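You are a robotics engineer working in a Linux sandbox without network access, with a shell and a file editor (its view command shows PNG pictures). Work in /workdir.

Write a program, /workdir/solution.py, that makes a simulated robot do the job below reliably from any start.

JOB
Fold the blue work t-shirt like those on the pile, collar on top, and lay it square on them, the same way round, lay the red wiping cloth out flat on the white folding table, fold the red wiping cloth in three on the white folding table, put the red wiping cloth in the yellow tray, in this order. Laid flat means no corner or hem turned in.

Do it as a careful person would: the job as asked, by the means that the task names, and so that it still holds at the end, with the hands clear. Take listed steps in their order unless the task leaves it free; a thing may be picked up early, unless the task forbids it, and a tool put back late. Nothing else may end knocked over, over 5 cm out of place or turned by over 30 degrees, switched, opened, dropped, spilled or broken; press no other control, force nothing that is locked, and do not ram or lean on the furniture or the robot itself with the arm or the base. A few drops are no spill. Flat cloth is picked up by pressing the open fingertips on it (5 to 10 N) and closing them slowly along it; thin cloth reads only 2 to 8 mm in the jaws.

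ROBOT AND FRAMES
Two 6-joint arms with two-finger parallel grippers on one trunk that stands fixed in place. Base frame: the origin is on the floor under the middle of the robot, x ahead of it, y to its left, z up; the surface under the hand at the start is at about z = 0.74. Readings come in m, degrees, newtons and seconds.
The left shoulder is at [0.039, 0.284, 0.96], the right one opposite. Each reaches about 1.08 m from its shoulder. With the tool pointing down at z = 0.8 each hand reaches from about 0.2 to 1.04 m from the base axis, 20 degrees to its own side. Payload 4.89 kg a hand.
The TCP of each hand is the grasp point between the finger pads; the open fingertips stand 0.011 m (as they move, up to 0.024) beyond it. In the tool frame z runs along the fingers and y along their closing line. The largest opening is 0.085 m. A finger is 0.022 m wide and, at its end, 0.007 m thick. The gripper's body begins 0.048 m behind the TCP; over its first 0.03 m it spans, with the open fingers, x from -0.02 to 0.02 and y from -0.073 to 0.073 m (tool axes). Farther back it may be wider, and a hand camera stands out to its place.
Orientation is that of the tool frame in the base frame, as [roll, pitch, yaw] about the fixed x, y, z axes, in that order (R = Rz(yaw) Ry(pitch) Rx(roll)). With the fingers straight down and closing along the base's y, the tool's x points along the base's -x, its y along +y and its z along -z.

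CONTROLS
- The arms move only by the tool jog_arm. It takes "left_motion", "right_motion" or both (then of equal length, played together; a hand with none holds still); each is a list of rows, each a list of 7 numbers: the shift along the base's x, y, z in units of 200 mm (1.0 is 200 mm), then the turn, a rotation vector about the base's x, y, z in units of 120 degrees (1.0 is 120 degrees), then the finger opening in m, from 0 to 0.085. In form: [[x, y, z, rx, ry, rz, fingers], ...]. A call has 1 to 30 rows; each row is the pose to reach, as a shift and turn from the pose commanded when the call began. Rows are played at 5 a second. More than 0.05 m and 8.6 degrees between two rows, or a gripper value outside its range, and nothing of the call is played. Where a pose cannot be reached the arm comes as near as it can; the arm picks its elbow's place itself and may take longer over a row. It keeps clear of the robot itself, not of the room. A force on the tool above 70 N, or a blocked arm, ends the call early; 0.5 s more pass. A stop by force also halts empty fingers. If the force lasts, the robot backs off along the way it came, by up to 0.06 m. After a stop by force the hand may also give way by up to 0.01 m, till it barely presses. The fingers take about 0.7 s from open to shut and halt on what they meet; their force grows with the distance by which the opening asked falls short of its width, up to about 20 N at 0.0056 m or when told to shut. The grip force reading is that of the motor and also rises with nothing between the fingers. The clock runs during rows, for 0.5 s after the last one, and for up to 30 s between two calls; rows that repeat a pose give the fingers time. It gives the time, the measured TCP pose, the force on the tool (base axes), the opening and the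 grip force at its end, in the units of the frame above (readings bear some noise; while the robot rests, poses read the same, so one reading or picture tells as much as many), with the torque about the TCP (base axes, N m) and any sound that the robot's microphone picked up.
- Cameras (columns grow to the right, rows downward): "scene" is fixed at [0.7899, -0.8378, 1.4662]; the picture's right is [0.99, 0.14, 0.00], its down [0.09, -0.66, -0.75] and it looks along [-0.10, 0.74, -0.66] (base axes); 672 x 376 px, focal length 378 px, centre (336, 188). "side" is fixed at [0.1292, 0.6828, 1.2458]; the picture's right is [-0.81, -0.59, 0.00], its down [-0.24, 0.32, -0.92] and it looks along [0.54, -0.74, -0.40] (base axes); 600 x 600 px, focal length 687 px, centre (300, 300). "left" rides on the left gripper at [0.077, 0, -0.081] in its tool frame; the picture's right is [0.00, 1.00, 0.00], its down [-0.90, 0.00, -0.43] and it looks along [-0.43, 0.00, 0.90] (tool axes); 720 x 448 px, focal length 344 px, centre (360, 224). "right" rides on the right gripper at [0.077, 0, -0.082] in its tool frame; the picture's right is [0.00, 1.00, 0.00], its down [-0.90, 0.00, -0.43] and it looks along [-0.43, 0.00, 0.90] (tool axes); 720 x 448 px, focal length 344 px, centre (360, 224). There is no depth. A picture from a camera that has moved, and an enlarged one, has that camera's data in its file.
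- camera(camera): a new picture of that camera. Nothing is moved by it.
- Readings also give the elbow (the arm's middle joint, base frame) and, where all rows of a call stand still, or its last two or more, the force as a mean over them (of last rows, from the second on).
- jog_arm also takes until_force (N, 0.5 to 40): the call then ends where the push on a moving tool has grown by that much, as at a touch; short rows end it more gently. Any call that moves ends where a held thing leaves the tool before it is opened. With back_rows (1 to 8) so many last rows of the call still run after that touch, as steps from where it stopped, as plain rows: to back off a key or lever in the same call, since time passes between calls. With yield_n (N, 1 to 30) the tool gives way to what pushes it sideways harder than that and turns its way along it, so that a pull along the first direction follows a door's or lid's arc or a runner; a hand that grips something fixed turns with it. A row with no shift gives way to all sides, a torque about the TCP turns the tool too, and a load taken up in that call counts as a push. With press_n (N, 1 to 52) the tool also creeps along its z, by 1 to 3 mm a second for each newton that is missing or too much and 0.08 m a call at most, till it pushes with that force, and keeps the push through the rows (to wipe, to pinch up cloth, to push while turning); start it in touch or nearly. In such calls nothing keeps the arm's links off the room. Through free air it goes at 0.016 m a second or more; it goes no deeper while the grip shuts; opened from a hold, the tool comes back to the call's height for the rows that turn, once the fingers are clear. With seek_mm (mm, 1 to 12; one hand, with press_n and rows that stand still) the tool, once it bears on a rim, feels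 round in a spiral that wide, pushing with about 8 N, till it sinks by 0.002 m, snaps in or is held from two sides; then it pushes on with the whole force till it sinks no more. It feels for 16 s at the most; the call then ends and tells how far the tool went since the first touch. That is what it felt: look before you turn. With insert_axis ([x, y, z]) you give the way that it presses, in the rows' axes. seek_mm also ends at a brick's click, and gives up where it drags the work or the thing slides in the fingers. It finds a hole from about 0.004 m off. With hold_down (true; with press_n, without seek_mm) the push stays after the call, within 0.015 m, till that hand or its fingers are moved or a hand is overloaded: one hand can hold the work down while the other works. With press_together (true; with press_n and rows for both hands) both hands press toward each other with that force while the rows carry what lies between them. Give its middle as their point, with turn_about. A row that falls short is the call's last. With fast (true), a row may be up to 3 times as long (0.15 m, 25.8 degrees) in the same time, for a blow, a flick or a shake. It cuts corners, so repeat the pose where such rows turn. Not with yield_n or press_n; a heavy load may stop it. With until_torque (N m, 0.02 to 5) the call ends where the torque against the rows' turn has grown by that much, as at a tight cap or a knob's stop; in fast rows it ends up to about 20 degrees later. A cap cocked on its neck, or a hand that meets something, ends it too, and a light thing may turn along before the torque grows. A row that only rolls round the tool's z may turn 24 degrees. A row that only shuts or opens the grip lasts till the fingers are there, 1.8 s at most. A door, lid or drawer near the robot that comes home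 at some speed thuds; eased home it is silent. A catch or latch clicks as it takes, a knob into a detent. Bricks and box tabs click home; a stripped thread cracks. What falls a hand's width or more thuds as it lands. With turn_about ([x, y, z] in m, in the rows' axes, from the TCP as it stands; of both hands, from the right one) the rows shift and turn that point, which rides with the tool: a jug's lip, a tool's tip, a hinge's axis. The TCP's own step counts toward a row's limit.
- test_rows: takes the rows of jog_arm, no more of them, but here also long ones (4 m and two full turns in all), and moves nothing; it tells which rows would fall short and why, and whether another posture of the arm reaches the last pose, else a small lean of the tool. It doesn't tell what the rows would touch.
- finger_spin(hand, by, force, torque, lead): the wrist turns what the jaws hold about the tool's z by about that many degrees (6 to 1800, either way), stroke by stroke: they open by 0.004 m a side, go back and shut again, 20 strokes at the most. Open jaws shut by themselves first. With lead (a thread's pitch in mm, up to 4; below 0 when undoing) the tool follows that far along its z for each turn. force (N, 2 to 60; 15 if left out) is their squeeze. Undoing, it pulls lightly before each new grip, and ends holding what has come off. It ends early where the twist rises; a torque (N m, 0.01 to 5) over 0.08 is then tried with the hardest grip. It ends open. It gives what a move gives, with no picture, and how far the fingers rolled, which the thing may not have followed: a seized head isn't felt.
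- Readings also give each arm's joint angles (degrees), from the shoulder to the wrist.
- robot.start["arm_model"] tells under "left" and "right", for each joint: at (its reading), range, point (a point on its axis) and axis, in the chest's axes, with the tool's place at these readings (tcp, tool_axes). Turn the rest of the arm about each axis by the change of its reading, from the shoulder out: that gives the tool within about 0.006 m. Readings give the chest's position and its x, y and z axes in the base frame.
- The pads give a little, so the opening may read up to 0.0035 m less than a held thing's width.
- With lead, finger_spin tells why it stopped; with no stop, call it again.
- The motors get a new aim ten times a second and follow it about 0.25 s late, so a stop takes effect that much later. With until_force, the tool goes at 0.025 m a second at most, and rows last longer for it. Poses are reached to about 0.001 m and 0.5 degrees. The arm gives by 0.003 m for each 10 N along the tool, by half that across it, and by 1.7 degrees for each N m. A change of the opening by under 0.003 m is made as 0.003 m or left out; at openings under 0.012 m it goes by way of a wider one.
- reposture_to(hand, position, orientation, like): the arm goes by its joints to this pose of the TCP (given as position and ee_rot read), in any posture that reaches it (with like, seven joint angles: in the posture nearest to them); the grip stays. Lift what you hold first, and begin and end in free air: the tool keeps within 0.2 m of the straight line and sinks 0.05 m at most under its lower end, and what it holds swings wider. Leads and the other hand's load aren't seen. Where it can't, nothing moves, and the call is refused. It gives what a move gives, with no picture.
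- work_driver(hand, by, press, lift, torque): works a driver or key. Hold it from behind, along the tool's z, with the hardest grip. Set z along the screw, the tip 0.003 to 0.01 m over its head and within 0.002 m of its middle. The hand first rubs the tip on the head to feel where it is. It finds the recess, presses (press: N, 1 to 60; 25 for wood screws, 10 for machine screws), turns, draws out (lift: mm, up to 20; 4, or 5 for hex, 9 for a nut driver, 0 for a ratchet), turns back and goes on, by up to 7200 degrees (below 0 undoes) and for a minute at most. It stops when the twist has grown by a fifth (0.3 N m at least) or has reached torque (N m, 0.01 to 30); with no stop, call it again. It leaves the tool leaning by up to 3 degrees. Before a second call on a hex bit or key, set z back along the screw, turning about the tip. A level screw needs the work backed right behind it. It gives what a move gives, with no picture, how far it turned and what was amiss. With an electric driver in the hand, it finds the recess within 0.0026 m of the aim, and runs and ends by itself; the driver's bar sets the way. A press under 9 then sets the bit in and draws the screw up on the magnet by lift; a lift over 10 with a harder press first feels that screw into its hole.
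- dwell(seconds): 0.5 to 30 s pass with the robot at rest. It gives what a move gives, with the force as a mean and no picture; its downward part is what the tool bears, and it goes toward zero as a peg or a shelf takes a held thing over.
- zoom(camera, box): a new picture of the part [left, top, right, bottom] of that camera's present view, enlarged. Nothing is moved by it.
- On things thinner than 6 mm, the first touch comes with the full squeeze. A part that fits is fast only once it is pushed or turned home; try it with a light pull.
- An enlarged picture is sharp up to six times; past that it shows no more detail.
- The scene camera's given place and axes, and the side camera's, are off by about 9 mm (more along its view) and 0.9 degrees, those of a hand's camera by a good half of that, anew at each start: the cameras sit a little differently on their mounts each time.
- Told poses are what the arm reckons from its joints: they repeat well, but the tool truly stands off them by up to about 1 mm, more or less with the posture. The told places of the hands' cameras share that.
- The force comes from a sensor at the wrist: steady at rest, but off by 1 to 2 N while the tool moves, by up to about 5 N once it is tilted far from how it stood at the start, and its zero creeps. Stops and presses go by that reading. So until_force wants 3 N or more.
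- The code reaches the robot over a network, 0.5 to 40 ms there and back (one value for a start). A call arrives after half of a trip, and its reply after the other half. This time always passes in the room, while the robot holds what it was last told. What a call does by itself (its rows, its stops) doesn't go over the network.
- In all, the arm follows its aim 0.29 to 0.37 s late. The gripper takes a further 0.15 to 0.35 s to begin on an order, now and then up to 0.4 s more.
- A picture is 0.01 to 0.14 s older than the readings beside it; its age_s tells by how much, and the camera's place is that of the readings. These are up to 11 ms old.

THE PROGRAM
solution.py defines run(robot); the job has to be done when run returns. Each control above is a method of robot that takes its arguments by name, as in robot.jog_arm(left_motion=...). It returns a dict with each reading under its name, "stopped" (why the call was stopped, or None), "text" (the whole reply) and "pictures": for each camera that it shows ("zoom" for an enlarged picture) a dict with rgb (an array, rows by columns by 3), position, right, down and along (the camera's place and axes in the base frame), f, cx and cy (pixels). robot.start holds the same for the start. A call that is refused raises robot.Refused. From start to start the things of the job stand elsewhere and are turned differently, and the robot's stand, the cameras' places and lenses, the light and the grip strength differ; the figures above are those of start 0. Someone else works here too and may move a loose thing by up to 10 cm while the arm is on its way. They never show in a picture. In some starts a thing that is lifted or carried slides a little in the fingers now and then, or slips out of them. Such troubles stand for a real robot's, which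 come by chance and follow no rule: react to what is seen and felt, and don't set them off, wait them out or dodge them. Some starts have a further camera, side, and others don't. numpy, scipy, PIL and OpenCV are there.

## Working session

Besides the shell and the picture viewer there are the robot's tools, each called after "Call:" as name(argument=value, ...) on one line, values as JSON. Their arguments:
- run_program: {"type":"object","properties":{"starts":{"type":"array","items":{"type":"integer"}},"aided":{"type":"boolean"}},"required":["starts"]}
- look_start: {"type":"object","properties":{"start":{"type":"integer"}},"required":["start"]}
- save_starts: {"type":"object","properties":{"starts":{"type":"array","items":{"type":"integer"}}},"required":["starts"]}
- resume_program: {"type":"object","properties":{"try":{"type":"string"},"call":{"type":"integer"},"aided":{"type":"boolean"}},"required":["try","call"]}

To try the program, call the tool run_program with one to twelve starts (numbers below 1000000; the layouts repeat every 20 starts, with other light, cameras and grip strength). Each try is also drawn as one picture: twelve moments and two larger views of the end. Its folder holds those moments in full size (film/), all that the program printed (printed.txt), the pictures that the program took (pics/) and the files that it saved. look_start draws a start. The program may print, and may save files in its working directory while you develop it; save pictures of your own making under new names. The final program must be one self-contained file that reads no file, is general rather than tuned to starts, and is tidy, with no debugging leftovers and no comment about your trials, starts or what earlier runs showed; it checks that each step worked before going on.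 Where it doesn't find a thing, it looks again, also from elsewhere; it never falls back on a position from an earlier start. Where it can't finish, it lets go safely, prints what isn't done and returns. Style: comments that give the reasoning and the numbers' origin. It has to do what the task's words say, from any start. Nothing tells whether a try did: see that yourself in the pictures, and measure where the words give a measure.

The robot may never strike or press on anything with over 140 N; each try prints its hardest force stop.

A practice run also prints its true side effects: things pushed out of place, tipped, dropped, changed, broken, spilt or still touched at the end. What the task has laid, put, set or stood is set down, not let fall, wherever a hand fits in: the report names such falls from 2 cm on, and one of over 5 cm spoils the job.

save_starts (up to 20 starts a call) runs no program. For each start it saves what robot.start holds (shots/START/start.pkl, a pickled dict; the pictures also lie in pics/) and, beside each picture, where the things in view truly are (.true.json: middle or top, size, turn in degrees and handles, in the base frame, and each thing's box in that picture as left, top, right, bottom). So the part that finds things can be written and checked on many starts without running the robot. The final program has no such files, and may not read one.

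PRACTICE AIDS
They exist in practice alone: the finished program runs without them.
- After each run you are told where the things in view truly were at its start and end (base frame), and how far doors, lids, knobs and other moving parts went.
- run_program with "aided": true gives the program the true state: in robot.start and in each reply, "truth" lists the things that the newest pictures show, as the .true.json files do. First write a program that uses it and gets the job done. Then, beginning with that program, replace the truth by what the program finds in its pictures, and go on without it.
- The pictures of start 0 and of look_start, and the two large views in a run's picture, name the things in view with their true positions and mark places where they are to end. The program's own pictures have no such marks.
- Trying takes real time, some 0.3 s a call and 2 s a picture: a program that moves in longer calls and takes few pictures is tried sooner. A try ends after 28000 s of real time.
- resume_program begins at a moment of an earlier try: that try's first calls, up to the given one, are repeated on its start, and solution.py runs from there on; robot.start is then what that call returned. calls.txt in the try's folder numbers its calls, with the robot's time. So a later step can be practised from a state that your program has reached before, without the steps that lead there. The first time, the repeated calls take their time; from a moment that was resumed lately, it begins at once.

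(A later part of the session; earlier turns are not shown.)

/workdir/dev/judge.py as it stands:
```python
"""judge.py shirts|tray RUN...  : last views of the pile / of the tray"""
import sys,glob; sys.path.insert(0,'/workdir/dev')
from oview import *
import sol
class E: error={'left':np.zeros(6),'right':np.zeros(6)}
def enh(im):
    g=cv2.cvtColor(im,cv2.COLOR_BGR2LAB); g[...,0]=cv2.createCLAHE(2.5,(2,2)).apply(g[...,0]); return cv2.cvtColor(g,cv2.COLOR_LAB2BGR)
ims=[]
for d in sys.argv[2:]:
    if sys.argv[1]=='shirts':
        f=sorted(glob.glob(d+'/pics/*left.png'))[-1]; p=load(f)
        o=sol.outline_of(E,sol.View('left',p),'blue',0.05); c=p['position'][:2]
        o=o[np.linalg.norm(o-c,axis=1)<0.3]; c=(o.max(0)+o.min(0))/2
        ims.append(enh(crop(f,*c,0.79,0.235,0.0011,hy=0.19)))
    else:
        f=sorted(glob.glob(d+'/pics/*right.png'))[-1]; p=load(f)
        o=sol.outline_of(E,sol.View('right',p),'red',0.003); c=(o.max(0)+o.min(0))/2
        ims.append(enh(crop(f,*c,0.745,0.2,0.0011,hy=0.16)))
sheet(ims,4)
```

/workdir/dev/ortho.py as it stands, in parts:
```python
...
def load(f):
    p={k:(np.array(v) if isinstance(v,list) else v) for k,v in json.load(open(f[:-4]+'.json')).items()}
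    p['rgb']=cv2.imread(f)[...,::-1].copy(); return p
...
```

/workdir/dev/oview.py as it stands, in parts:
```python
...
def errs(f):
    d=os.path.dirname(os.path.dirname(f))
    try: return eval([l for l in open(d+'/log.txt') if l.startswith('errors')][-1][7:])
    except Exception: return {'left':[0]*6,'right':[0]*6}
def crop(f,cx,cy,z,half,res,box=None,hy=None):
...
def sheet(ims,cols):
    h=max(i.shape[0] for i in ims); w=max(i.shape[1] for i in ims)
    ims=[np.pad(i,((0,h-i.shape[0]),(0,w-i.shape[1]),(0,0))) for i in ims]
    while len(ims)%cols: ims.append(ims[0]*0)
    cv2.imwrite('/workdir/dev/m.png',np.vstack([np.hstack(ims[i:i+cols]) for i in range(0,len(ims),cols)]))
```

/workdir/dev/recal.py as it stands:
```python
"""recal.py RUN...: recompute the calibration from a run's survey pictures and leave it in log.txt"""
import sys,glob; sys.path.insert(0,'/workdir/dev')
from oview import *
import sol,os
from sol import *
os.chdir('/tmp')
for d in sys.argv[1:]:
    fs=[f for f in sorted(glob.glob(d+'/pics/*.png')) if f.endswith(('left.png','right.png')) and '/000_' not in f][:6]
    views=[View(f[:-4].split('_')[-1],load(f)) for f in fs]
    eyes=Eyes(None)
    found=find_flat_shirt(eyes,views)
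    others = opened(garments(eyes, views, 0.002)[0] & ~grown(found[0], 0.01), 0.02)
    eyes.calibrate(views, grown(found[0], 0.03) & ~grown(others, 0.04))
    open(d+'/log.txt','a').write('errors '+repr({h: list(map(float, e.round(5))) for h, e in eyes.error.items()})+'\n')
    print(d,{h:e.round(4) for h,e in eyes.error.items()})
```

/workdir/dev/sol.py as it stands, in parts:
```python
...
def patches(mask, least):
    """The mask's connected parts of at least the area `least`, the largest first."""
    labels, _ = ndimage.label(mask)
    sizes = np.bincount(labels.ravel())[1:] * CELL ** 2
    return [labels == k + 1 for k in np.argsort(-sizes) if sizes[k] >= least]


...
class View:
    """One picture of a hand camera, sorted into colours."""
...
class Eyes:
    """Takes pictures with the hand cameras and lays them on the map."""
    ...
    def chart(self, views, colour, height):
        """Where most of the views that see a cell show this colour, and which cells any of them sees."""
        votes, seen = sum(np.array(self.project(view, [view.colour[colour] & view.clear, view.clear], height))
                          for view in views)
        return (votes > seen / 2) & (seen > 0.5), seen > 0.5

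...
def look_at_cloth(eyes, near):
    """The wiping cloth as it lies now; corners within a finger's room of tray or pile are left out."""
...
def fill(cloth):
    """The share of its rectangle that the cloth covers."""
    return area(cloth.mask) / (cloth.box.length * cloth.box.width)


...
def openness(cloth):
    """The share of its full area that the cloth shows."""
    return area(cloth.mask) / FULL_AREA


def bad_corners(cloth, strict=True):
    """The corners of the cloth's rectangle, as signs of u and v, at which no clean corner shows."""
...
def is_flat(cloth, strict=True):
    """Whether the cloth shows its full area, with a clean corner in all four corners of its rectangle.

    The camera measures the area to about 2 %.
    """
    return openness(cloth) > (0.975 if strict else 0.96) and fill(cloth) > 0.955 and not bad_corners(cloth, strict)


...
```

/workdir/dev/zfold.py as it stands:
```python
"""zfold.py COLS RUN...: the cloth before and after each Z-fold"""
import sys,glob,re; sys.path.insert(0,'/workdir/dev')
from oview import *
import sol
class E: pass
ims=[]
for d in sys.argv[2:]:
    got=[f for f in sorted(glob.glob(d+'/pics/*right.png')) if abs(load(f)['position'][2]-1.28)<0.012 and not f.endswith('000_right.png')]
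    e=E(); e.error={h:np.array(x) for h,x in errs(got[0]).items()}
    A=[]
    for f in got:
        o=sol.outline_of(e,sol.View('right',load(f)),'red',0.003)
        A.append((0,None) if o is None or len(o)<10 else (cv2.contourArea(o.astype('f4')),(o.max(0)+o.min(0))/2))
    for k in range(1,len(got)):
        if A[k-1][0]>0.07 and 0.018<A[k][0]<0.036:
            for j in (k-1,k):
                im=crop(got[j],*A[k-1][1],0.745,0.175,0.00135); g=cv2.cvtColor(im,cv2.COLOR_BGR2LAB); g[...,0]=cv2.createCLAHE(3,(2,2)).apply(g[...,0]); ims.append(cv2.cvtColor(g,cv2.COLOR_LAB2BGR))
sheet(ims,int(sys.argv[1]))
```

View /workdir/dev/m1.png

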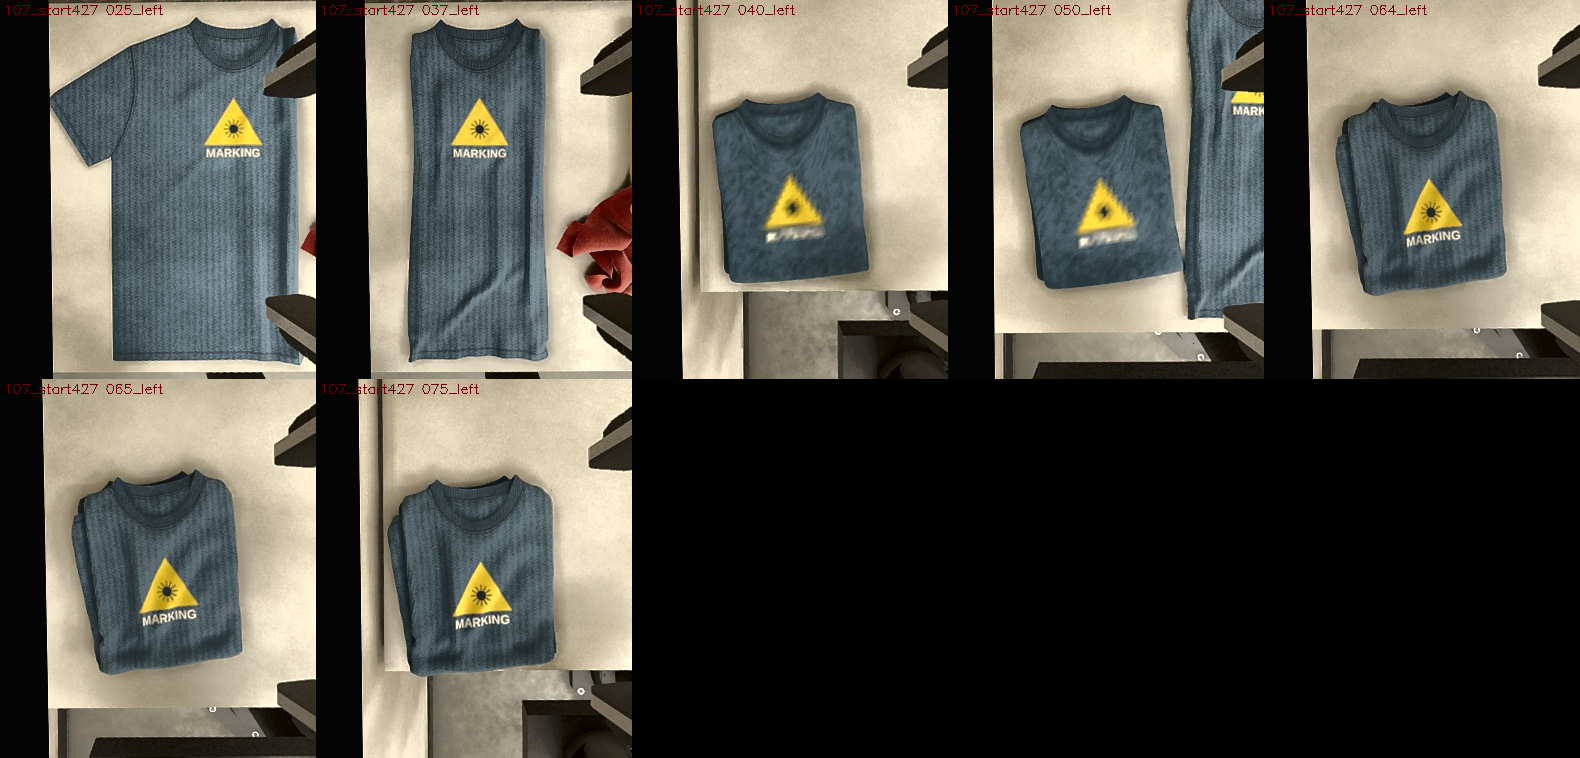

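View /workdir/dev/m.png

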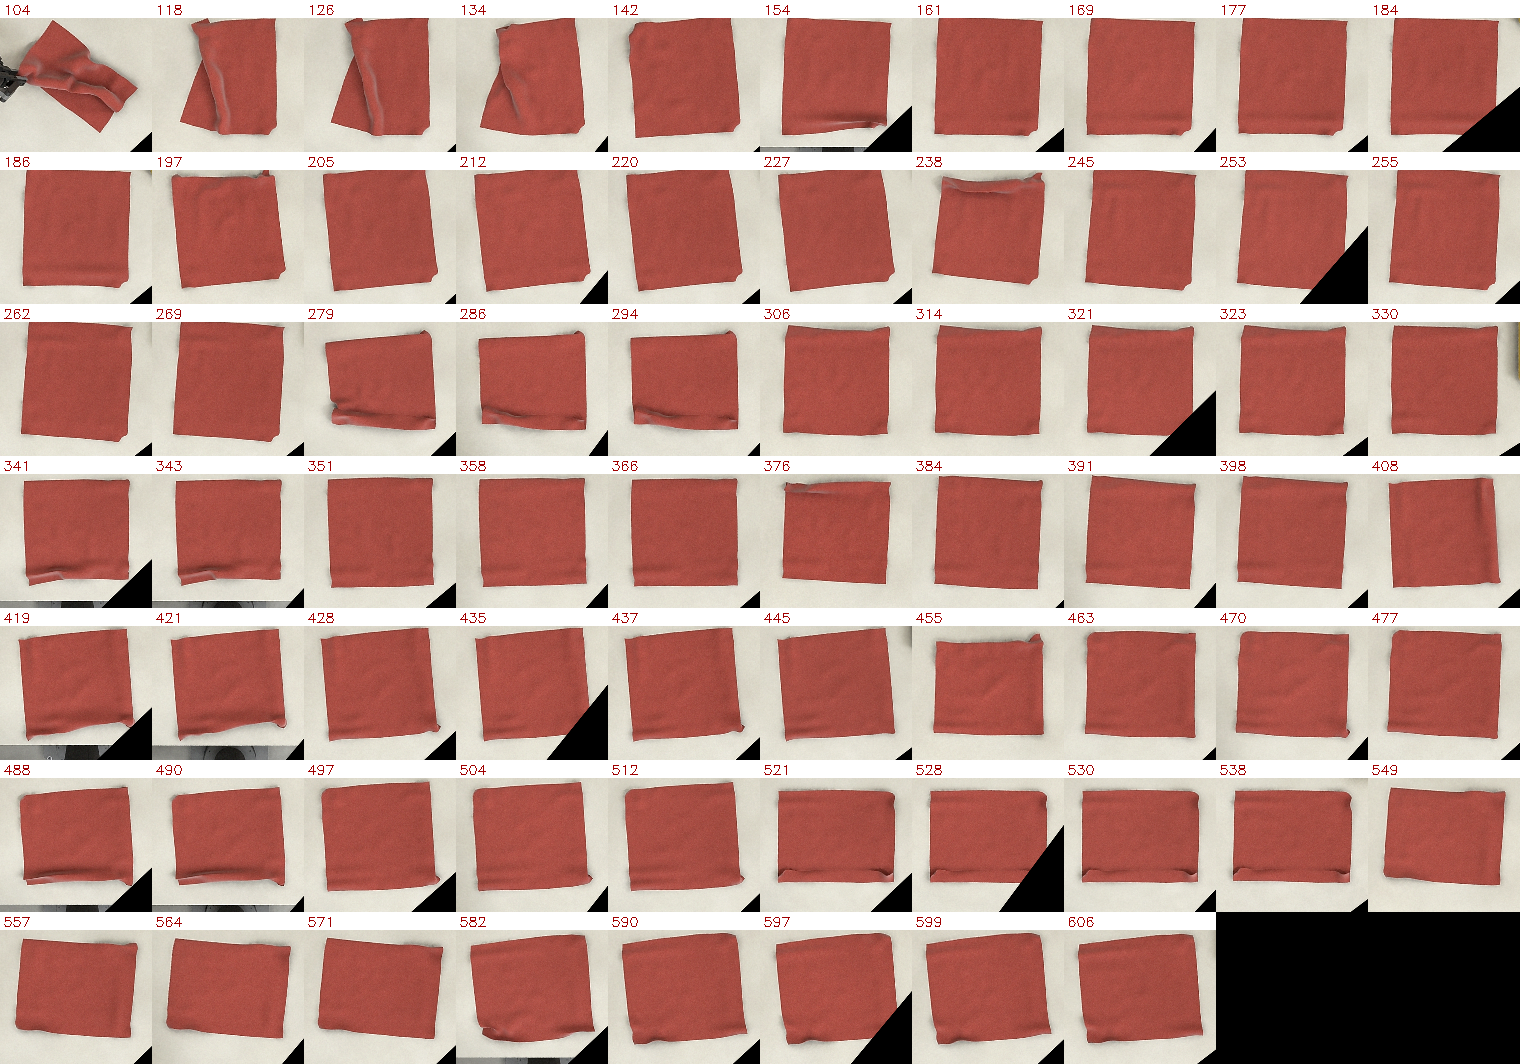

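```bash
cd /workdir/dev; python3 - <<'E'
import sys,glob,os
from oview import *
import sol
from sol import *
os.chdir('/tmp')
d='/workdir/runs/107_start417'
def enh(im):
    g=cv2.cvtColor(im,cv2.COLOR_BGR2LAB); g[...,0]=cv2.createCLAHE(3,(2,2)).apply(g[...,0]); return cv2.cvtColor(g,cv2.COLOR_LAB2BGR)
eyes=Eyes(None); ims=[]
for n in (314,330,358,366,384,398,445,463,477,606):
    f='%s/pics/%03d_right.png'%(d,n); eyes.error={h:np.array(x) for h,x in errs(f).items()}
    view=View('right',load(f)); m,_=eyes.chart([view],'red',0.003); m=patches(ndimage.binary_fill_holes(m),0)[0]
    eyes.find=lambda *a:(m,view)
    c=look_at_cloth(eyes,None)
    print(n,'open %.3f fill %.3f'%(openness(c),fill(c)),bad_corners(c),bad_corners(c,False),[(round(k.doubt,1),round(1000*k.blunt,1)) for k in c.corners[:4]], is_flat(c),is_flat(c,False))
    ims.append(enh(crop(f,*c.box.frame.origin,0.743,0.17,0.0011)))
sheet(ims,5)
E
```

```text
314 open 0.906 fill 0.961 [] [] [(np.float64(0.5), np.float64(1.7)), (np.float64(1.2), np.float64(7.8)), (np.float64(1.3), np.float64(1.2)), (np.float64(2.3), np.float64(0.5))] False False
330 open 0.928 fill 0.974 [] [] [(np.float64(0.6), np.float64(4.5)), (np.float64(1.2), np.float64(4.4)), (np.float64(1.4), np.float64(1.3)), (np.float64(1.5), np.float64(2.3))] False False
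358 open 0.920 fill 0.976 [] [] [(np.float64(0.6), np.float64(0.6)), (np.float64(0.9), np.float64(3.6)), (np.float64(1.1), np.float64(1.0)), (np.float64(1.2), np.float64(3.3))] False False
366 open 0.923 fill 0.983 [] [] [(np.float64(0.5), np.float64(0.9)), (np.float64(0.6), np.float64(2.8)), (np.float64(1.0), np.float64(0.8)), (np.float64(1.5), np.float64(2.6))] False False
384 open 0.927 fill 0.976 [] [] [(np.float64(0.3), np.float64(0.4)), (np.float64(1.3), np.float64(1.7)), (np.float64(1.6), np.float64(4.6)), (np.float64(1.9), np.float64(2.9))] False False
398 open 0.917 fill 0.976 [] [] [(np.float64(0.8), np.float64(0.6)), (np.float64(1.4), np.float64(6.0)), (np.float64(1.5), np.float64(2.5)), (np.float64(2.3), np.float64(2.4))] False False
445 open 0.931 fill 0.971 [] [] [(np.float64(0.8), np.float64(0.8)), (np.float64(1.0), np.float64(3.8)), (np.float64(1.3), np.float64(1.9)), (np.float64(1.3), np.float64(1.3))] False False
463 open 0.929 fill 0.974 [] [] [(np.float64(1.0), np.float64(0.4)), (np.float64(1.0), np.float64(2.7)), (np.float64(1.2), np.float64(0.3)), (np.float64(2.1), np.float64(7.1))] False False
477 open 0.932 fill 0.975 [] [] [(np.float64(0.8), np.float64(1.1)), (np.float64(0.9), np.float64(0.6)), (np.float64(1.1), np.float64(3.0)), (np.float64(1.9), np.float64(7.3))] False False
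606 open 0.975 fill 0.966 [] [] [(np.float64(0.8), np.float64(1.5)), (np.float64(1.5), np.float64(8.0)), (np.float64(1.5), np.float64(6.7)), (np.float64(1.7), np.float64(4.3))] True True
```

View /workdir/dev/m.png

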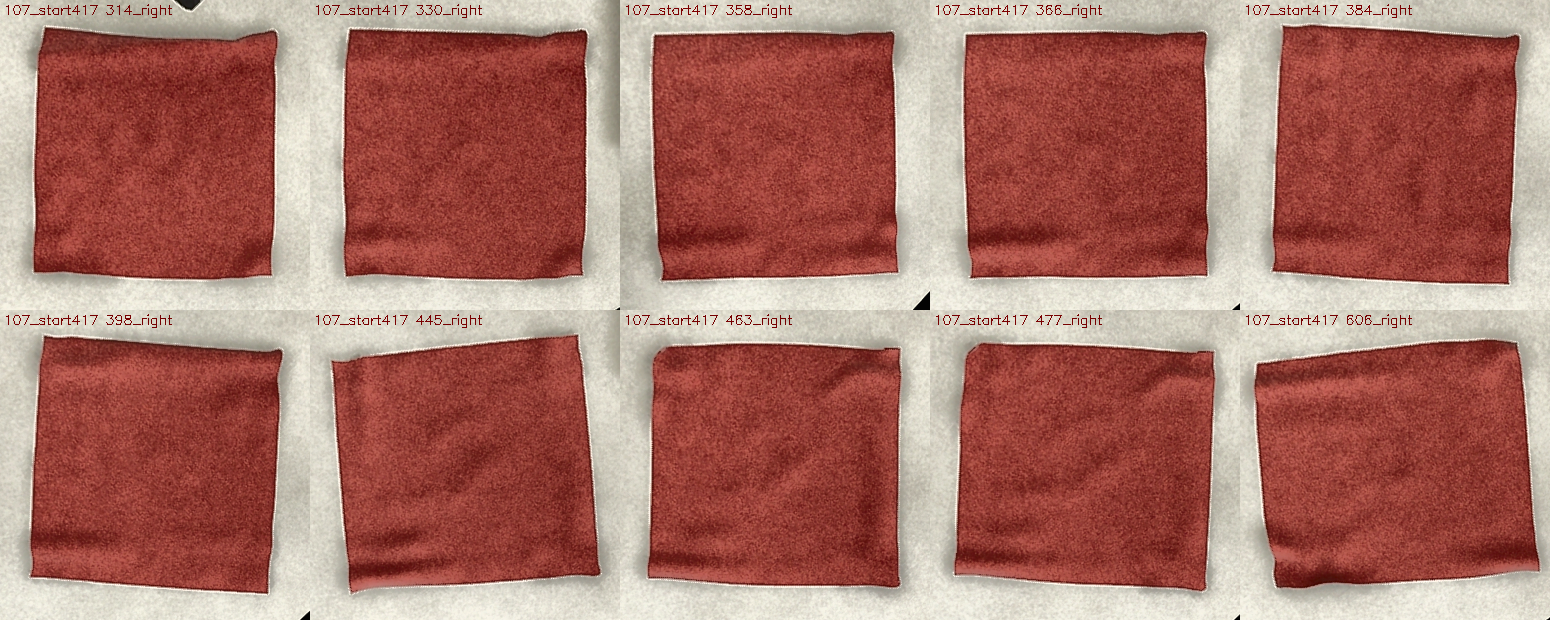

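```bash
cd /workdir; md5sum solution.py dev/final_candidate3.py; wc -l solution.py; ls runs | tail -5
```

```text
ee0ed9513f1d086b3ace4b6282f14920  solution.py
ee0ed9513f1d086b3ace4b6282f14920  dev/final_candidate3.py
1438 solution.py
107_start419
107_start422
107_start427
107_start429
107_start430
```

Call:
run_program(starts=[432,433,434,435,436,437,438,439,443,449,450,451], aided=false)

```text
start 432: the program ran to its end; ended at 339 s after 148 calls; force stops 0; side effects: none; picture: runs/108_start432/film.png
truly, at the start (base frame, m): blue work t-shirt middle [0.718, 0.21, 0.742], its own corners (two of the hem, then the upper outer ends) [[0.351, 0.459, 0.742], [0.351, -0.039, 0.742], [0.9, -0.152, 0.741], [0.9, 0.572, 0.741]], the middle of its top edge [1.032, 0.21, 0.742], 100% lying open; red wiping cloth middle [0.582, -0.16, 0.757], its own corners [[0.522, -0.105, 0.741], [0.476, -0.196, 0.741], [0.714, -0.207, 0.773], [0.578, -0.05, 0.741]], 33% lying open; white folding table top [0.705, 0.212, 0.74], turned 90.0 degrees; wiper tray top [0.855, -0.295, 0.744], turned -90.0 degrees; yellow tray middle [0.855, -0.295, 0.755], turned -90.0 degrees; folded blue t-shirt middle [0.539, 0.655, 0.769], turned -90.0 degrees
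truly, at the end (base frame, m): blue work t-shirt middle [0.524, 0.641, 0.792], its own corners (two of the hem, then the upper outer ends) [[0.676, 0.713, 0.786], [0.68, 0.601, 0.788], [0.601, 0.633, 0.784], [0.604, 0.609, 0.798]], the middle of its top edge [0.701, 0.639, 0.781], 28% lying open; red wiping cloth middle [0.85, -0.292, 0.747], its own corners [[0.976, -0.242, 0.747], [0.718, -0.258, 0.752], [0.715, -0.353, 0.747], [0.98, -0.351, 0.745]], 39% lying open; white folding table top [0.705, 0.212, 0.74], turned 90.0 degrees; wiper tray top [0.853, -0.297, 0.744], turned -90.0 degrees; folded blue t-shirt middle [0.544, 0.642, 0.769], turned -88.0 degrees; folded blue t-shirt middle [0.548, 0.643, 0.75], turned -90.0 degrees

start 433: the program ran to its end; ended at 330 s after 144 calls; force stops 0; side effects: none; picture: runs/108_start433/film.png
truly, at the start (base frame, m): blue work t-shirt middle [0.568, 0.11, 0.742], its own corners (two of the hem, then the upper outer ends) [[0.201, 0.359, 0.742], [0.201, -0.139, 0.742], [0.751, -0.252, 0.741], [0.75, 0.472, 0.741]], the middle of its top edge [0.881, 0.11, 0.742], 100% lying open; red wiping cloth middle [0.433, -0.259, 0.756], its own corners [[0.372, -0.206, 0.741], [0.326, -0.296, 0.741], [0.564, -0.299, 0.741], [0.429, -0.152, 0.741]], 34% lying open; white folding table top [0.555, 0.113, 0.74], turned 90.0 degrees; wiper tray top [0.774, -0.465, 0.744], turned -177.0 degrees; yellow tray middle [0.774, -0.465, 0.755], turned -177.0 degrees
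truly, at the end (base frame, m): blue work t-shirt middle [0.35, 0.544, 0.791], its own corners (two of the hem, then the upper outer ends) [[0.499, 0.611, 0.787], [0.497, 0.511, 0.794], [0.431, 0.542, 0.784], [0.429, 0.507, 0.799]], the middle of its top edge [0.529, 0.546, 0.781], 28% lying open; red wiping cloth middle [0.781, -0.467, 0.748], its own corners [[0.714, -0.335, 0.745], [0.733, -0.6, 0.747], [0.833, -0.593, 0.752], [0.816, -0.338, 0.766]], 38% lying open; white folding table top [0.555, 0.113, 0.74], turned 90.0 degrees; wiper tray top [0.777, -0.468, 0.744], turned -178.0 degrees; folded blue t-shirt middle [0.372, 0.538, 0.769], turned -89.0 degrees; folded blue t-shirt middle [0.377, 0.542, 0.75], turned -91.0 degrees; yellow tray middle [0.777, -0.468, 0.755], turned -178.0 degrees

start 434: the program ran to its end; ended at 365 s after 153 calls; force stops 0; side effects: none; picture: runs/108_start434/film.png
truly, at the start (base frame, m): blue work t-shirt middle [0.718, 0.16, 0.742], its own corners (two of the hem, then the upper outer ends) [[0.351, 0.409, 0.742], [0.351, -0.089, 0.742], [0.901, -0.202, 0.741], [0.9, 0.522, 0.741]], the middle of its top edge [1.031, 0.16, 0.742], 100% lying open; red wiping cloth middle [0.583, -0.209, 0.756], its own corners [[0.522, -0.156, 0.741], [0.476, -0.246, 0.741], [0.714, -0.249, 0.741], [0.579, -0.102, 0.741]], 34% lying open; white folding table top [0.705, 0.163, 0.74], turned 90.0 degrees; wiper tray top [0.883, -0.418, 0.744], turned 87.0 degrees; yellow tray middle [0.883, -0.418, 0.755], turned 87.0 degrees; green lead middle [0.571, -0.61, 0.743]; green plug middle [0.461, -0.578, 0.747], turned 90.0 degrees; folded blue t-shirt middle [0.555, 0.613, 0.769], turned -89.0 degrees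; folded blue t-shirt middle [0.56, 0.619, 0.75], turned -92.0 degrees; green plug middle [0.461, -0.642, 0.747], turned 90.0 degrees
truly, at the end (base frame, m): blue work t-shirt middle [0.531, 0.621, 0.792], its own corners (two of the hem, then the upper outer ends) [[0.678, 0.681, 0.792], [0.685, 0.584, 0.791], [0.61, 0.629, 0.785], [0.617, 0.602, 0.791]], the middle of its top edge [0.709, 0.615, 0.781], 27% lying open; red wiping cloth middle [0.877, -0.417, 0.747], its own corners [[0.742, -0.464, 0.752], [1.0, -0.489, 0.747], [1.009, -0.382, 0.761], [0.752, -0.36, 0.752]], 39% lying open; white folding table top [0.705, 0.163, 0.74], turned 90.0 degrees; wiper tray top [0.875, -0.419, 0.744], turned 86.0 degrees; folded blue t-shirt middle [0.553, 0.611, 0.769], turned -89.0 degrees; folded blue t-shirt middle [0.559, 0.616, 0.75], turned -92.0 degrees

start 435: the program ran to its end; ended at 329 s after 134 calls; force stops 0; side effects: none; picture: runs/108_start435/film.png
truly, at the start (base frame, m): blue work t-shirt middle [0.668, 0.21, 0.742], its own corners (two of the hem, then the upper outer ends) [[0.301, 0.459, 0.742], [0.301, -0.039, 0.742], [0.851, -0.152, 0.741], [0.85, 0.572, 0.741]], the middle of its top edge [0.981, 0.21, 0.742], 100% lying open; red wiping cloth middle [0.533, -0.159, 0.756], its own corners [[0.472, -0.106, 0.741], [0.426, -0.196, 0.741], [0.664, -0.199, 0.741], [0.529, -0.052, 0.741]], 34% lying open; white folding table top [0.655, 0.213, 0.74], turned 90.0 degrees; wiper tray top [0.847, -0.373, 0.744], turned 18.0 degrees; yellow tray middle [0.847, -0.373, 0.755], turned 18.0 degrees; green lead middle [0.521, -0.56, 0.743]
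truly, at the end (base frame, m): blue work t-shirt middle [0.493, 0.664, 0.792], its own corners (two of the hem, then the upper outer ends) [[0.632, 0.714, 0.79], [0.643, 0.624, 0.788], [0.572, 0.639, 0.784], [0.568, 0.624, 0.799]], the middle of its top edge [0.672, 0.664, 0.781], 28% lying open; red wiping cloth middle [0.852, -0.371, 0.747], its own corners [[0.758, -0.257, 0.745], [0.831, -0.511, 0.745], [0.932, -0.481, 0.748], [0.862, -0.232, 0.749]], 38% lying open; white folding table top [0.655, 0.213, 0.74], turned 90.0 degrees; wiper tray top [0.847, -0.374, 0.744], turned 18.0 degrees; folded blue t-shirt middle [0.516, 0.66, 0.769], turned -89.0 degrees; folded blue t-shirt middle [0.521, 0.665, 0.75], turned -92.0 degrees

start 436: the program ran to its end; ended at 320 s after 139 calls; force stops 0; side effects: none; picture: runs/108_start436/film.png
truly, at the start (base frame, m): blue work t-shirt middle [0.618, 0.06, 0.742], its own corners (two of the hem, then the upper outer ends) [[0.251, 0.309, 0.742], [0.251, -0.189, 0.742], [0.8, -0.302, 0.741], [0.8, 0.422, 0.741]], the middle of its top edge [0.932, 0.06, 0.742], 100% lying open; red wiping cloth middle [0.482, -0.31, 0.757], its own corners [[0.422, -0.255, 0.741], [0.376, -0.346, 0.741], [0.614, -0.357, 0.773], [0.478, -0.2, 0.741]], 33% lying open; white folding table top [0.605, 0.062, 0.74], turned 90.0 degrees; wiper tray top [0.755, -0.445, 0.744], turned -90.0 degrees; yellow tray middle [0.755, -0.445, 0.755], turned -90.0 degrees; green lead middle [0.471, -0.71, 0.743]; green plug middle [0.361, -0.678, 0.747], turned 90.0 degrees
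truly, at the end (base frame, m): blue work t-shirt middle [0.411, 0.482, 0.792], its own corners (two of the hem, then the upper outer ends) [[0.558, 0.539, 0.785], [0.559, 0.438, 0.784], [0.489, 0.469, 0.785], [0.497, 0.473, 0.803]], the middle of its top edge [0.591, 0.478, 0.781], 28% lying open; red wiping cloth middle [0.76, -0.446, 0.747], its own corners [[0.628, -0.509, 0.745], [0.891, -0.504, 0.745], [0.893, -0.399, 0.751], [0.632, -0.397, 0.747]], 40% lying open; white folding table top [0.605, 0.062, 0.74], turned 90.0 degrees; wiper tray top [0.754, -0.447, 0.744], turned -91.0 degrees; folded blue t-shirt middle [0.432, 0.479, 0.769], turned -90.0 degrees; folded blue t-shirt middle [0.436, 0.483, 0.75], turned -93.0 degrees; yellow tray middle [0.754, -0.447, 0.755], turned -91.0 degrees

start 437: the program ran to its end; ended at 355 s after 150 calls; force stops 0; side effects: none; picture: runs/108_start437/film.png
truly, at the start (base frame, m): blue work t-shirt middle [0.668, 0.16, 0.742], its own corners (two of the hem, then the upper outer ends) [[0.301, 0.409, 0.742], [0.301, -0.089, 0.742], [0.851, -0.202, 0.741], [0.85, 0.522, 0.741]], the middle of its top edge [0.981, 0.16, 0.742], 100% lying open; red wiping cloth middle [0.532, -0.21, 0.757], its own corners [[0.472, -0.155, 0.741], [0.426, -0.246, 0.741], [0.664, -0.257, 0.773], [0.528, -0.1, 0.741]], 33% lying open; white folding table top [0.655, 0.163, 0.74], turned 90.0 degrees; wiper tray top [0.805, -0.345, 0.744], turned -90.0 degrees; yellow tray middle [0.805, -0.345, 0.755], turned -90.0 degrees; green lead middle [0.521, -0.61, 0.743]; green plug middle [0.411, -0.578, 0.747], turned 90.0 degrees
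truly, at the end (base frame, m): blue work t-shirt middle [0.489, 0.574, 0.791], its own corners (two of the hem, then the upper outer ends) [[0.638, 0.653, 0.786], [0.644, 0.526, 0.785], [0.561, 0.608, 0.786], [0.569, 0.547, 0.793]], the middle of its top edge [0.669, 0.581, 0.781], 29% lying open; red wiping cloth middle [0.808, -0.343, 0.747], its own corners [[0.941, -0.297, 0.747], [0.683, -0.293, 0.746], [0.675, -0.405, 0.75], [0.939, -0.404, 0.746]], 40% lying open; white folding table top [0.655, 0.163, 0.74], turned 90.0 degrees; wiper tray top [0.804, -0.347, 0.744], turned -91.0 degrees; folded blue t-shirt middle [0.511, 0.577, 0.769], turned -86.0 degrees; folded blue t-shirt middle [0.516, 0.58, 0.75], turned -89.0 degrees

start 438: the program ran to its end; ended at 394 s after 163 calls; force stops 0; side effects: none; picture: runs/108_start438/film.png
truly, at the start (base frame, m): blue work t-shirt middle [0.618, 0.16, 0.742], its own corners (two of the hem, then the upper outer ends) [[0.251, 0.409, 0.742], [0.251, -0.089, 0.742], [0.801, -0.202, 0.741], [0.8, 0.522, 0.741]], the middle of its top edge [0.931, 0.16, 0.742], 100% lying open; red wiping cloth middle [0.482, -0.21, 0.757], its own corners [[0.422, -0.155, 0.741], [0.376, -0.246, 0.741], [0.614, -0.257, 0.773], [0.478, -0.1, 0.741]], 33% lying open; white folding table top [0.605, 0.163, 0.74], turned 90.0 degrees; wiper tray top [0.755, -0.345, 0.744], turned -90.0 degrees; yellow tray middle [0.755, -0.345, 0.755], turned -90.0 degrees
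truly, at the end (base frame, m): blue work t-shirt middle [0.412, 0.608, 0.791], its own corners (two of the hem, then the upper outer ends) [[0.555, 0.662, 0.786], [0.548, 0.589, 0.798], [0.496, 0.639, 0.79], [0.482, 0.56, 0.808]], the middle of its top edge [0.591, 0.62, 0.781], 29% lying open; red wiping cloth middle [0.749, -0.344, 0.747], its own corners [[0.614, -0.401, 0.745], [0.878, -0.403, 0.745], [0.879, -0.293, 0.752], [0.622, -0.299, 0.751]], 40% lying open; white folding table top [0.605, 0.163, 0.74], turned 90.0 degrees; wiper tray top [0.755, -0.347, 0.744], turned -90.0 degrees; folded blue t-shirt middle [0.433, 0.601, 0.769], turned -88.0 degrees; folded blue t-shirt middle [0.439, 0.606, 0.75], turned -91.0 degrees; yellow tray middle [0.755, -0.347, 0.755], turned -90.0 degrees

start 439: the program ran to its end; ended at 308 s after 133 calls; force stops 0; side effects: none; picture: runs/108_start439/film.png
truly, at the start (base frame, m): blue work t-shirt middle [0.568, 0.11, 0.742], its own corners (two of the hem, then the upper outer ends) [[0.201, 0.359, 0.742], [0.201, -0.139, 0.742], [0.751, -0.252, 0.741], [0.75, 0.472, 0.741]], the middle of its top edge [0.881, 0.11, 0.742], 100% lying open; red wiping cloth middle [0.432, -0.26, 0.757], its own corners [[0.372, -0.205, 0.741], [0.326, -0.296, 0.741], [0.564, -0.307, 0.773], [0.428, -0.15, 0.741]], 33% lying open; white folding table top [0.555, 0.113, 0.74], turned 90.0 degrees; wiper tray top [0.705, -0.395, 0.744], turned -90.0 degrees; yellow tray middle [0.705, -0.395, 0.755], turned -90.0 degrees
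truly, at the end (base frame, m): blue work t-shirt middle [0.35, 0.558, 0.791], its own corners (two of the hem, then the upper outer ends) [[0.494, 0.619, 0.795], [0.506, 0.517, 0.787], [0.42, 0.587, 0.792], [0.43, 0.53, 0.798]], the middle of its top edge [0.529, 0.551, 0.781], 29% lying open; red wiping cloth middle [0.708, -0.393, 0.747], its own corners [[0.842, -0.346, 0.747], [0.581, -0.341, 0.749], [0.573, -0.453, 0.745], [0.835, -0.457, 0.745]], 40% lying open; white folding table top [0.555, 0.113, 0.74], turned 90.0 degrees; wiper tray top [0.704, -0.396, 0.744], turned -90.0 degrees; folded blue t-shirt middle [0.372, 0.553, 0.769], turned -89.0 degrees; folded blue t-shirt middle [0.377, 0.557, 0.75], turned -91.0 degrees; yellow tray middle [0.704, -0.396, 0.755], turned -90.0 degrees

start 443: the program ran to its end; ended at 1564 s after 687 calls; force stops 0; side effects: none; picture: runs/108_start443/film.png
truly, at the start (base frame, m): blue work t-shirt middle [0.668, 0.26, 0.742], its own corners (two of the hem, then the upper outer ends) [[0.301, 0.509, 0.742], [0.301, 0.011, 0.742], [0.85, -0.102, 0.741], [0.85, 0.622, 0.741]], the middle of its top edge [0.982, 0.26, 0.742], 100% lying open; red wiping cloth middle [0.532, -0.11, 0.757], its own corners [[0.472, -0.055, 0.741], [0.426, -0.146, 0.741], [0.664, -0.157, 0.773], [0.528, 0.0, 0.741]], 33% lying open; white folding table top [0.655, 0.262, 0.74], turned 90.0 degrees; wiper tray top [0.805, -0.245, 0.744], turned -90.0 degrees; yellow tray middle [0.805, -0.245, 0.755], turned -90.0 degrees; green lead middle [0.521, -0.51, 0.743]; green plug middle [0.411, -0.478, 0.747], turned 90.0 degrees
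truly, at the end (base frame, m): blue work t-shirt middle [0.493, 0.704, 0.792], its own corners (two of the hem, then the upper outer ends) [[0.643, 0.815, 0.79], [0.645, 0.668, 0.787], [0.571, 0.683, 0.784], [0.577, 0.671, 0.801]], the middle of its top edge [0.673, 0.706, 0.781], 29% lying open; red wiping cloth middle [0.799, -0.241, 0.749], its own corners [[0.936, -0.205, 0.755], [0.692, -0.189, 0.785], [0.659, -0.28, 0.745], [0.919, -0.312, 0.745]], 38% lying open; white folding table top [0.655, 0.262, 0.74], turned 90.0 degrees; wiper tray top [0.802, -0.249, 0.744], turned -91.0 degrees; folded blue t-shirt middle [0.516, 0.702, 0.769], turned -87.0 degrees; folded blue t-shirt middle [0.52, 0.705, 0.75], turned -89.0 degrees

start 449: the program ran to its end; ended at 373 s after 161 calls; force stops 0; side effects: none; picture: runs/108_start449/film.png
truly, at the start (base frame, m): blue work t-shirt middle [0.568, 0.11, 0.742], its own corners (two of the hem, then the upper outer ends) [[0.201, 0.359, 0.742], [0.201, -0.139, 0.742], [0.751, -0.252, 0.741], [0.75, 0.472, 0.741]], the middle of its top edge [0.881, 0.11, 0.742], 100% lying open; red wiping cloth middle [0.433, -0.259, 0.756], its own corners [[0.372, -0.206, 0.741], [0.326, -0.296, 0.741], [0.564, -0.299, 0.741], [0.429, -0.152, 0.741]], 34% lying open; white folding table top [0.555, 0.113, 0.74], turned 90.0 degrees; wiper tray top [0.762, -0.474, 0.744], turned 5.0 degrees; yellow tray middle [0.762, -0.474, 0.755], turned 5.0 degrees; folded blue t-shirt middle [0.393, 0.532, 0.769], turned -89.0 degrees; green lead middle [0.421, -0.66, 0.743]
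truly, at the end (base frame, m): blue work t-shirt middle [0.359, 0.535, 0.792], its own corners (two of the hem, then the upper outer ends) [[0.5, 0.591, 0.785], [0.507, 0.52, 0.793], [0.425, 0.549, 0.788], [0.442, 0.504, 0.796]], the middle of its top edge [0.538, 0.536, 0.781], 28% lying open; red wiping cloth middle [0.77, -0.473, 0.747], its own corners [[0.696, -0.347, 0.745], [0.722, -0.608, 0.746], [0.819, -0.602, 0.758], [0.816, -0.342, 0.748]], 39% lying open; white folding table top [0.555, 0.113, 0.74], turned 90.0 degrees; wiper tray top [0.765, -0.475, 0.744], turned 6.0 degrees; folded blue t-shirt middle [0.381, 0.53, 0.769], turned -86.0 degrees; folded blue t-shirt middle [0.386, 0.533, 0.75], turned -89.0 degrees; yellow tray middle [0.765, -0.475, 0.755], turned 6.0 degrees

start 450: the program ran to its end; ended at 413 s after 177 calls; force stops 0; side effects: none; picture: runs/108_start450/film.png
truly, at the start (base frame, m): blue work t-shirt middle [0.668, 0.16, 0.742], its own corners (two of the hem, then the upper outer ends) [[0.301, 0.409, 0.742], [0.301, -0.089, 0.742], [0.85, -0.202, 0.741], [0.85, 0.522, 0.741]], the middle of its top edge [0.982, 0.16, 0.742], 100% lying open; red wiping cloth middle [0.532, -0.21, 0.757], its own corners [[0.472, -0.155, 0.741], [0.426, -0.246, 0.741], [0.664, -0.257, 0.773], [0.528, -0.1, 0.741]], 33% lying open; white folding table top [0.655, 0.162, 0.74], turned 90.0 degrees; wiper tray top [0.805, -0.345, 0.744], turned -90.0 degrees; yellow tray middle [0.805, -0.345, 0.755], turned -90.0 degrees
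truly, at the end (base frame, m): blue work t-shirt middle [0.486, 0.559, 0.793], its own corners (two of the hem, then the upper outer ends) [[0.644, 0.658, 0.79], [0.646, 0.499, 0.784], [0.555, 0.561, 0.785], [0.558, 0.515, 0.806]], the middle of its top edge [0.664, 0.559, 0.781], 27% lying open; red wiping cloth middle [0.803, -0.344, 0.749], its own corners [[0.933, -0.296, 0.748], [0.674, -0.308, 0.748], [0.672, -0.411, 0.745], [0.917, -0.372, 0.745]], 36% lying open; white folding table top [0.655, 0.162, 0.74], turned 90.0 degrees; wiper tray top [0.804, -0.348, 0.744], turned -90.0 degrees; folded blue t-shirt middle [0.51, 0.562, 0.769], turned -86.0 degrees; folded blue t-shirt middle [0.516, 0.567, 0.75], turned -89.0 degrees

start 451: the program ran to its end; ended at 376 s after 163 calls; force stops 0; side effects: none; picture: runs/108_start451/film.png
truly, at the start (base frame, m): blue work t-shirt middle [0.568, 0.16, 0.742], its own corners (two of the hem, then the upper outer ends) [[0.201, 0.409, 0.742], [0.201, -0.089, 0.742], [0.75, -0.202, 0.741], [0.75, 0.522, 0.741]], the middle of its top edge [0.882, 0.16, 0.742], 100% lying open; red wiping cloth middle [0.433, -0.21, 0.756], its own corners [[0.372, -0.156, 0.741], [0.326, -0.246, 0.741], [0.564, -0.249, 0.741], [0.429, -0.102, 0.741]], 34% lying open; white folding table top [0.555, 0.162, 0.74], turned 90.0 degrees; wiper tray top [0.735, -0.417, 0.744], turned -94.0 degrees; yellow tray middle [0.735, -0.417, 0.755], turned -94.0 degrees
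truly, at the end (base frame, m): blue work t-shirt middle [0.376, 0.609, 0.792], its own corners (two of the hem, then the upper outer ends) [[0.514, 0.681, 0.794], [0.528, 0.567, 0.792], [0.449, 0.594, 0.784], [0.466, 0.619, 0.804]], the middle of its top edge [0.556, 0.613, 0.781], 28% lying open; red wiping cloth middle [0.734, -0.411, 0.75], its own corners [[0.601, -0.468, 0.745], [0.862, -0.465, 0.746], [0.859, -0.37, 0.752], [0.604, -0.367, 0.753]], 34% lying open; white folding table top [0.555, 0.162, 0.74], turned 90.0 degrees; wiper tray top [0.73, -0.418, 0.744], turned -94.0 degrees; folded blue t-shirt middle [0.401, 0.603, 0.769], turned -86.0 degrees; folded blue t-shirt middle [0.406, 0.608, 0.75], turned -89.0 degrees; yellow tray middle [0.73, -0.418, 0.755], turned -94.0 degrees
```

```bash
cd /workdir/dev; for d in ../runs/108_*; do echo "== $d"; cat $d/printed.txt; done; ls -d /workdir/runs/108_* | xargs -P 2 -n 6 python3 recal.py >/dev/null; python3 judge.py shirts ../runs/108_*; cp m.png m1.png; python3 judge.py tray ../runs/108_*; cp m.png m2.png; python3 zfold.py 6 ../runs/108_*; cp m.png m3.png
```

```text
== ../runs/108_start432
== ../runs/108_start433
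== ../runs/108_start434
== ../runs/108_start435
== ../runs/108_start436
== ../runs/108_start437
== ../runs/108_start438
== ../runs/108_start439
== ../runs/108_start443
== ../runs/108_start449
== ../runs/108_start450
== ../runs/108_start451
```

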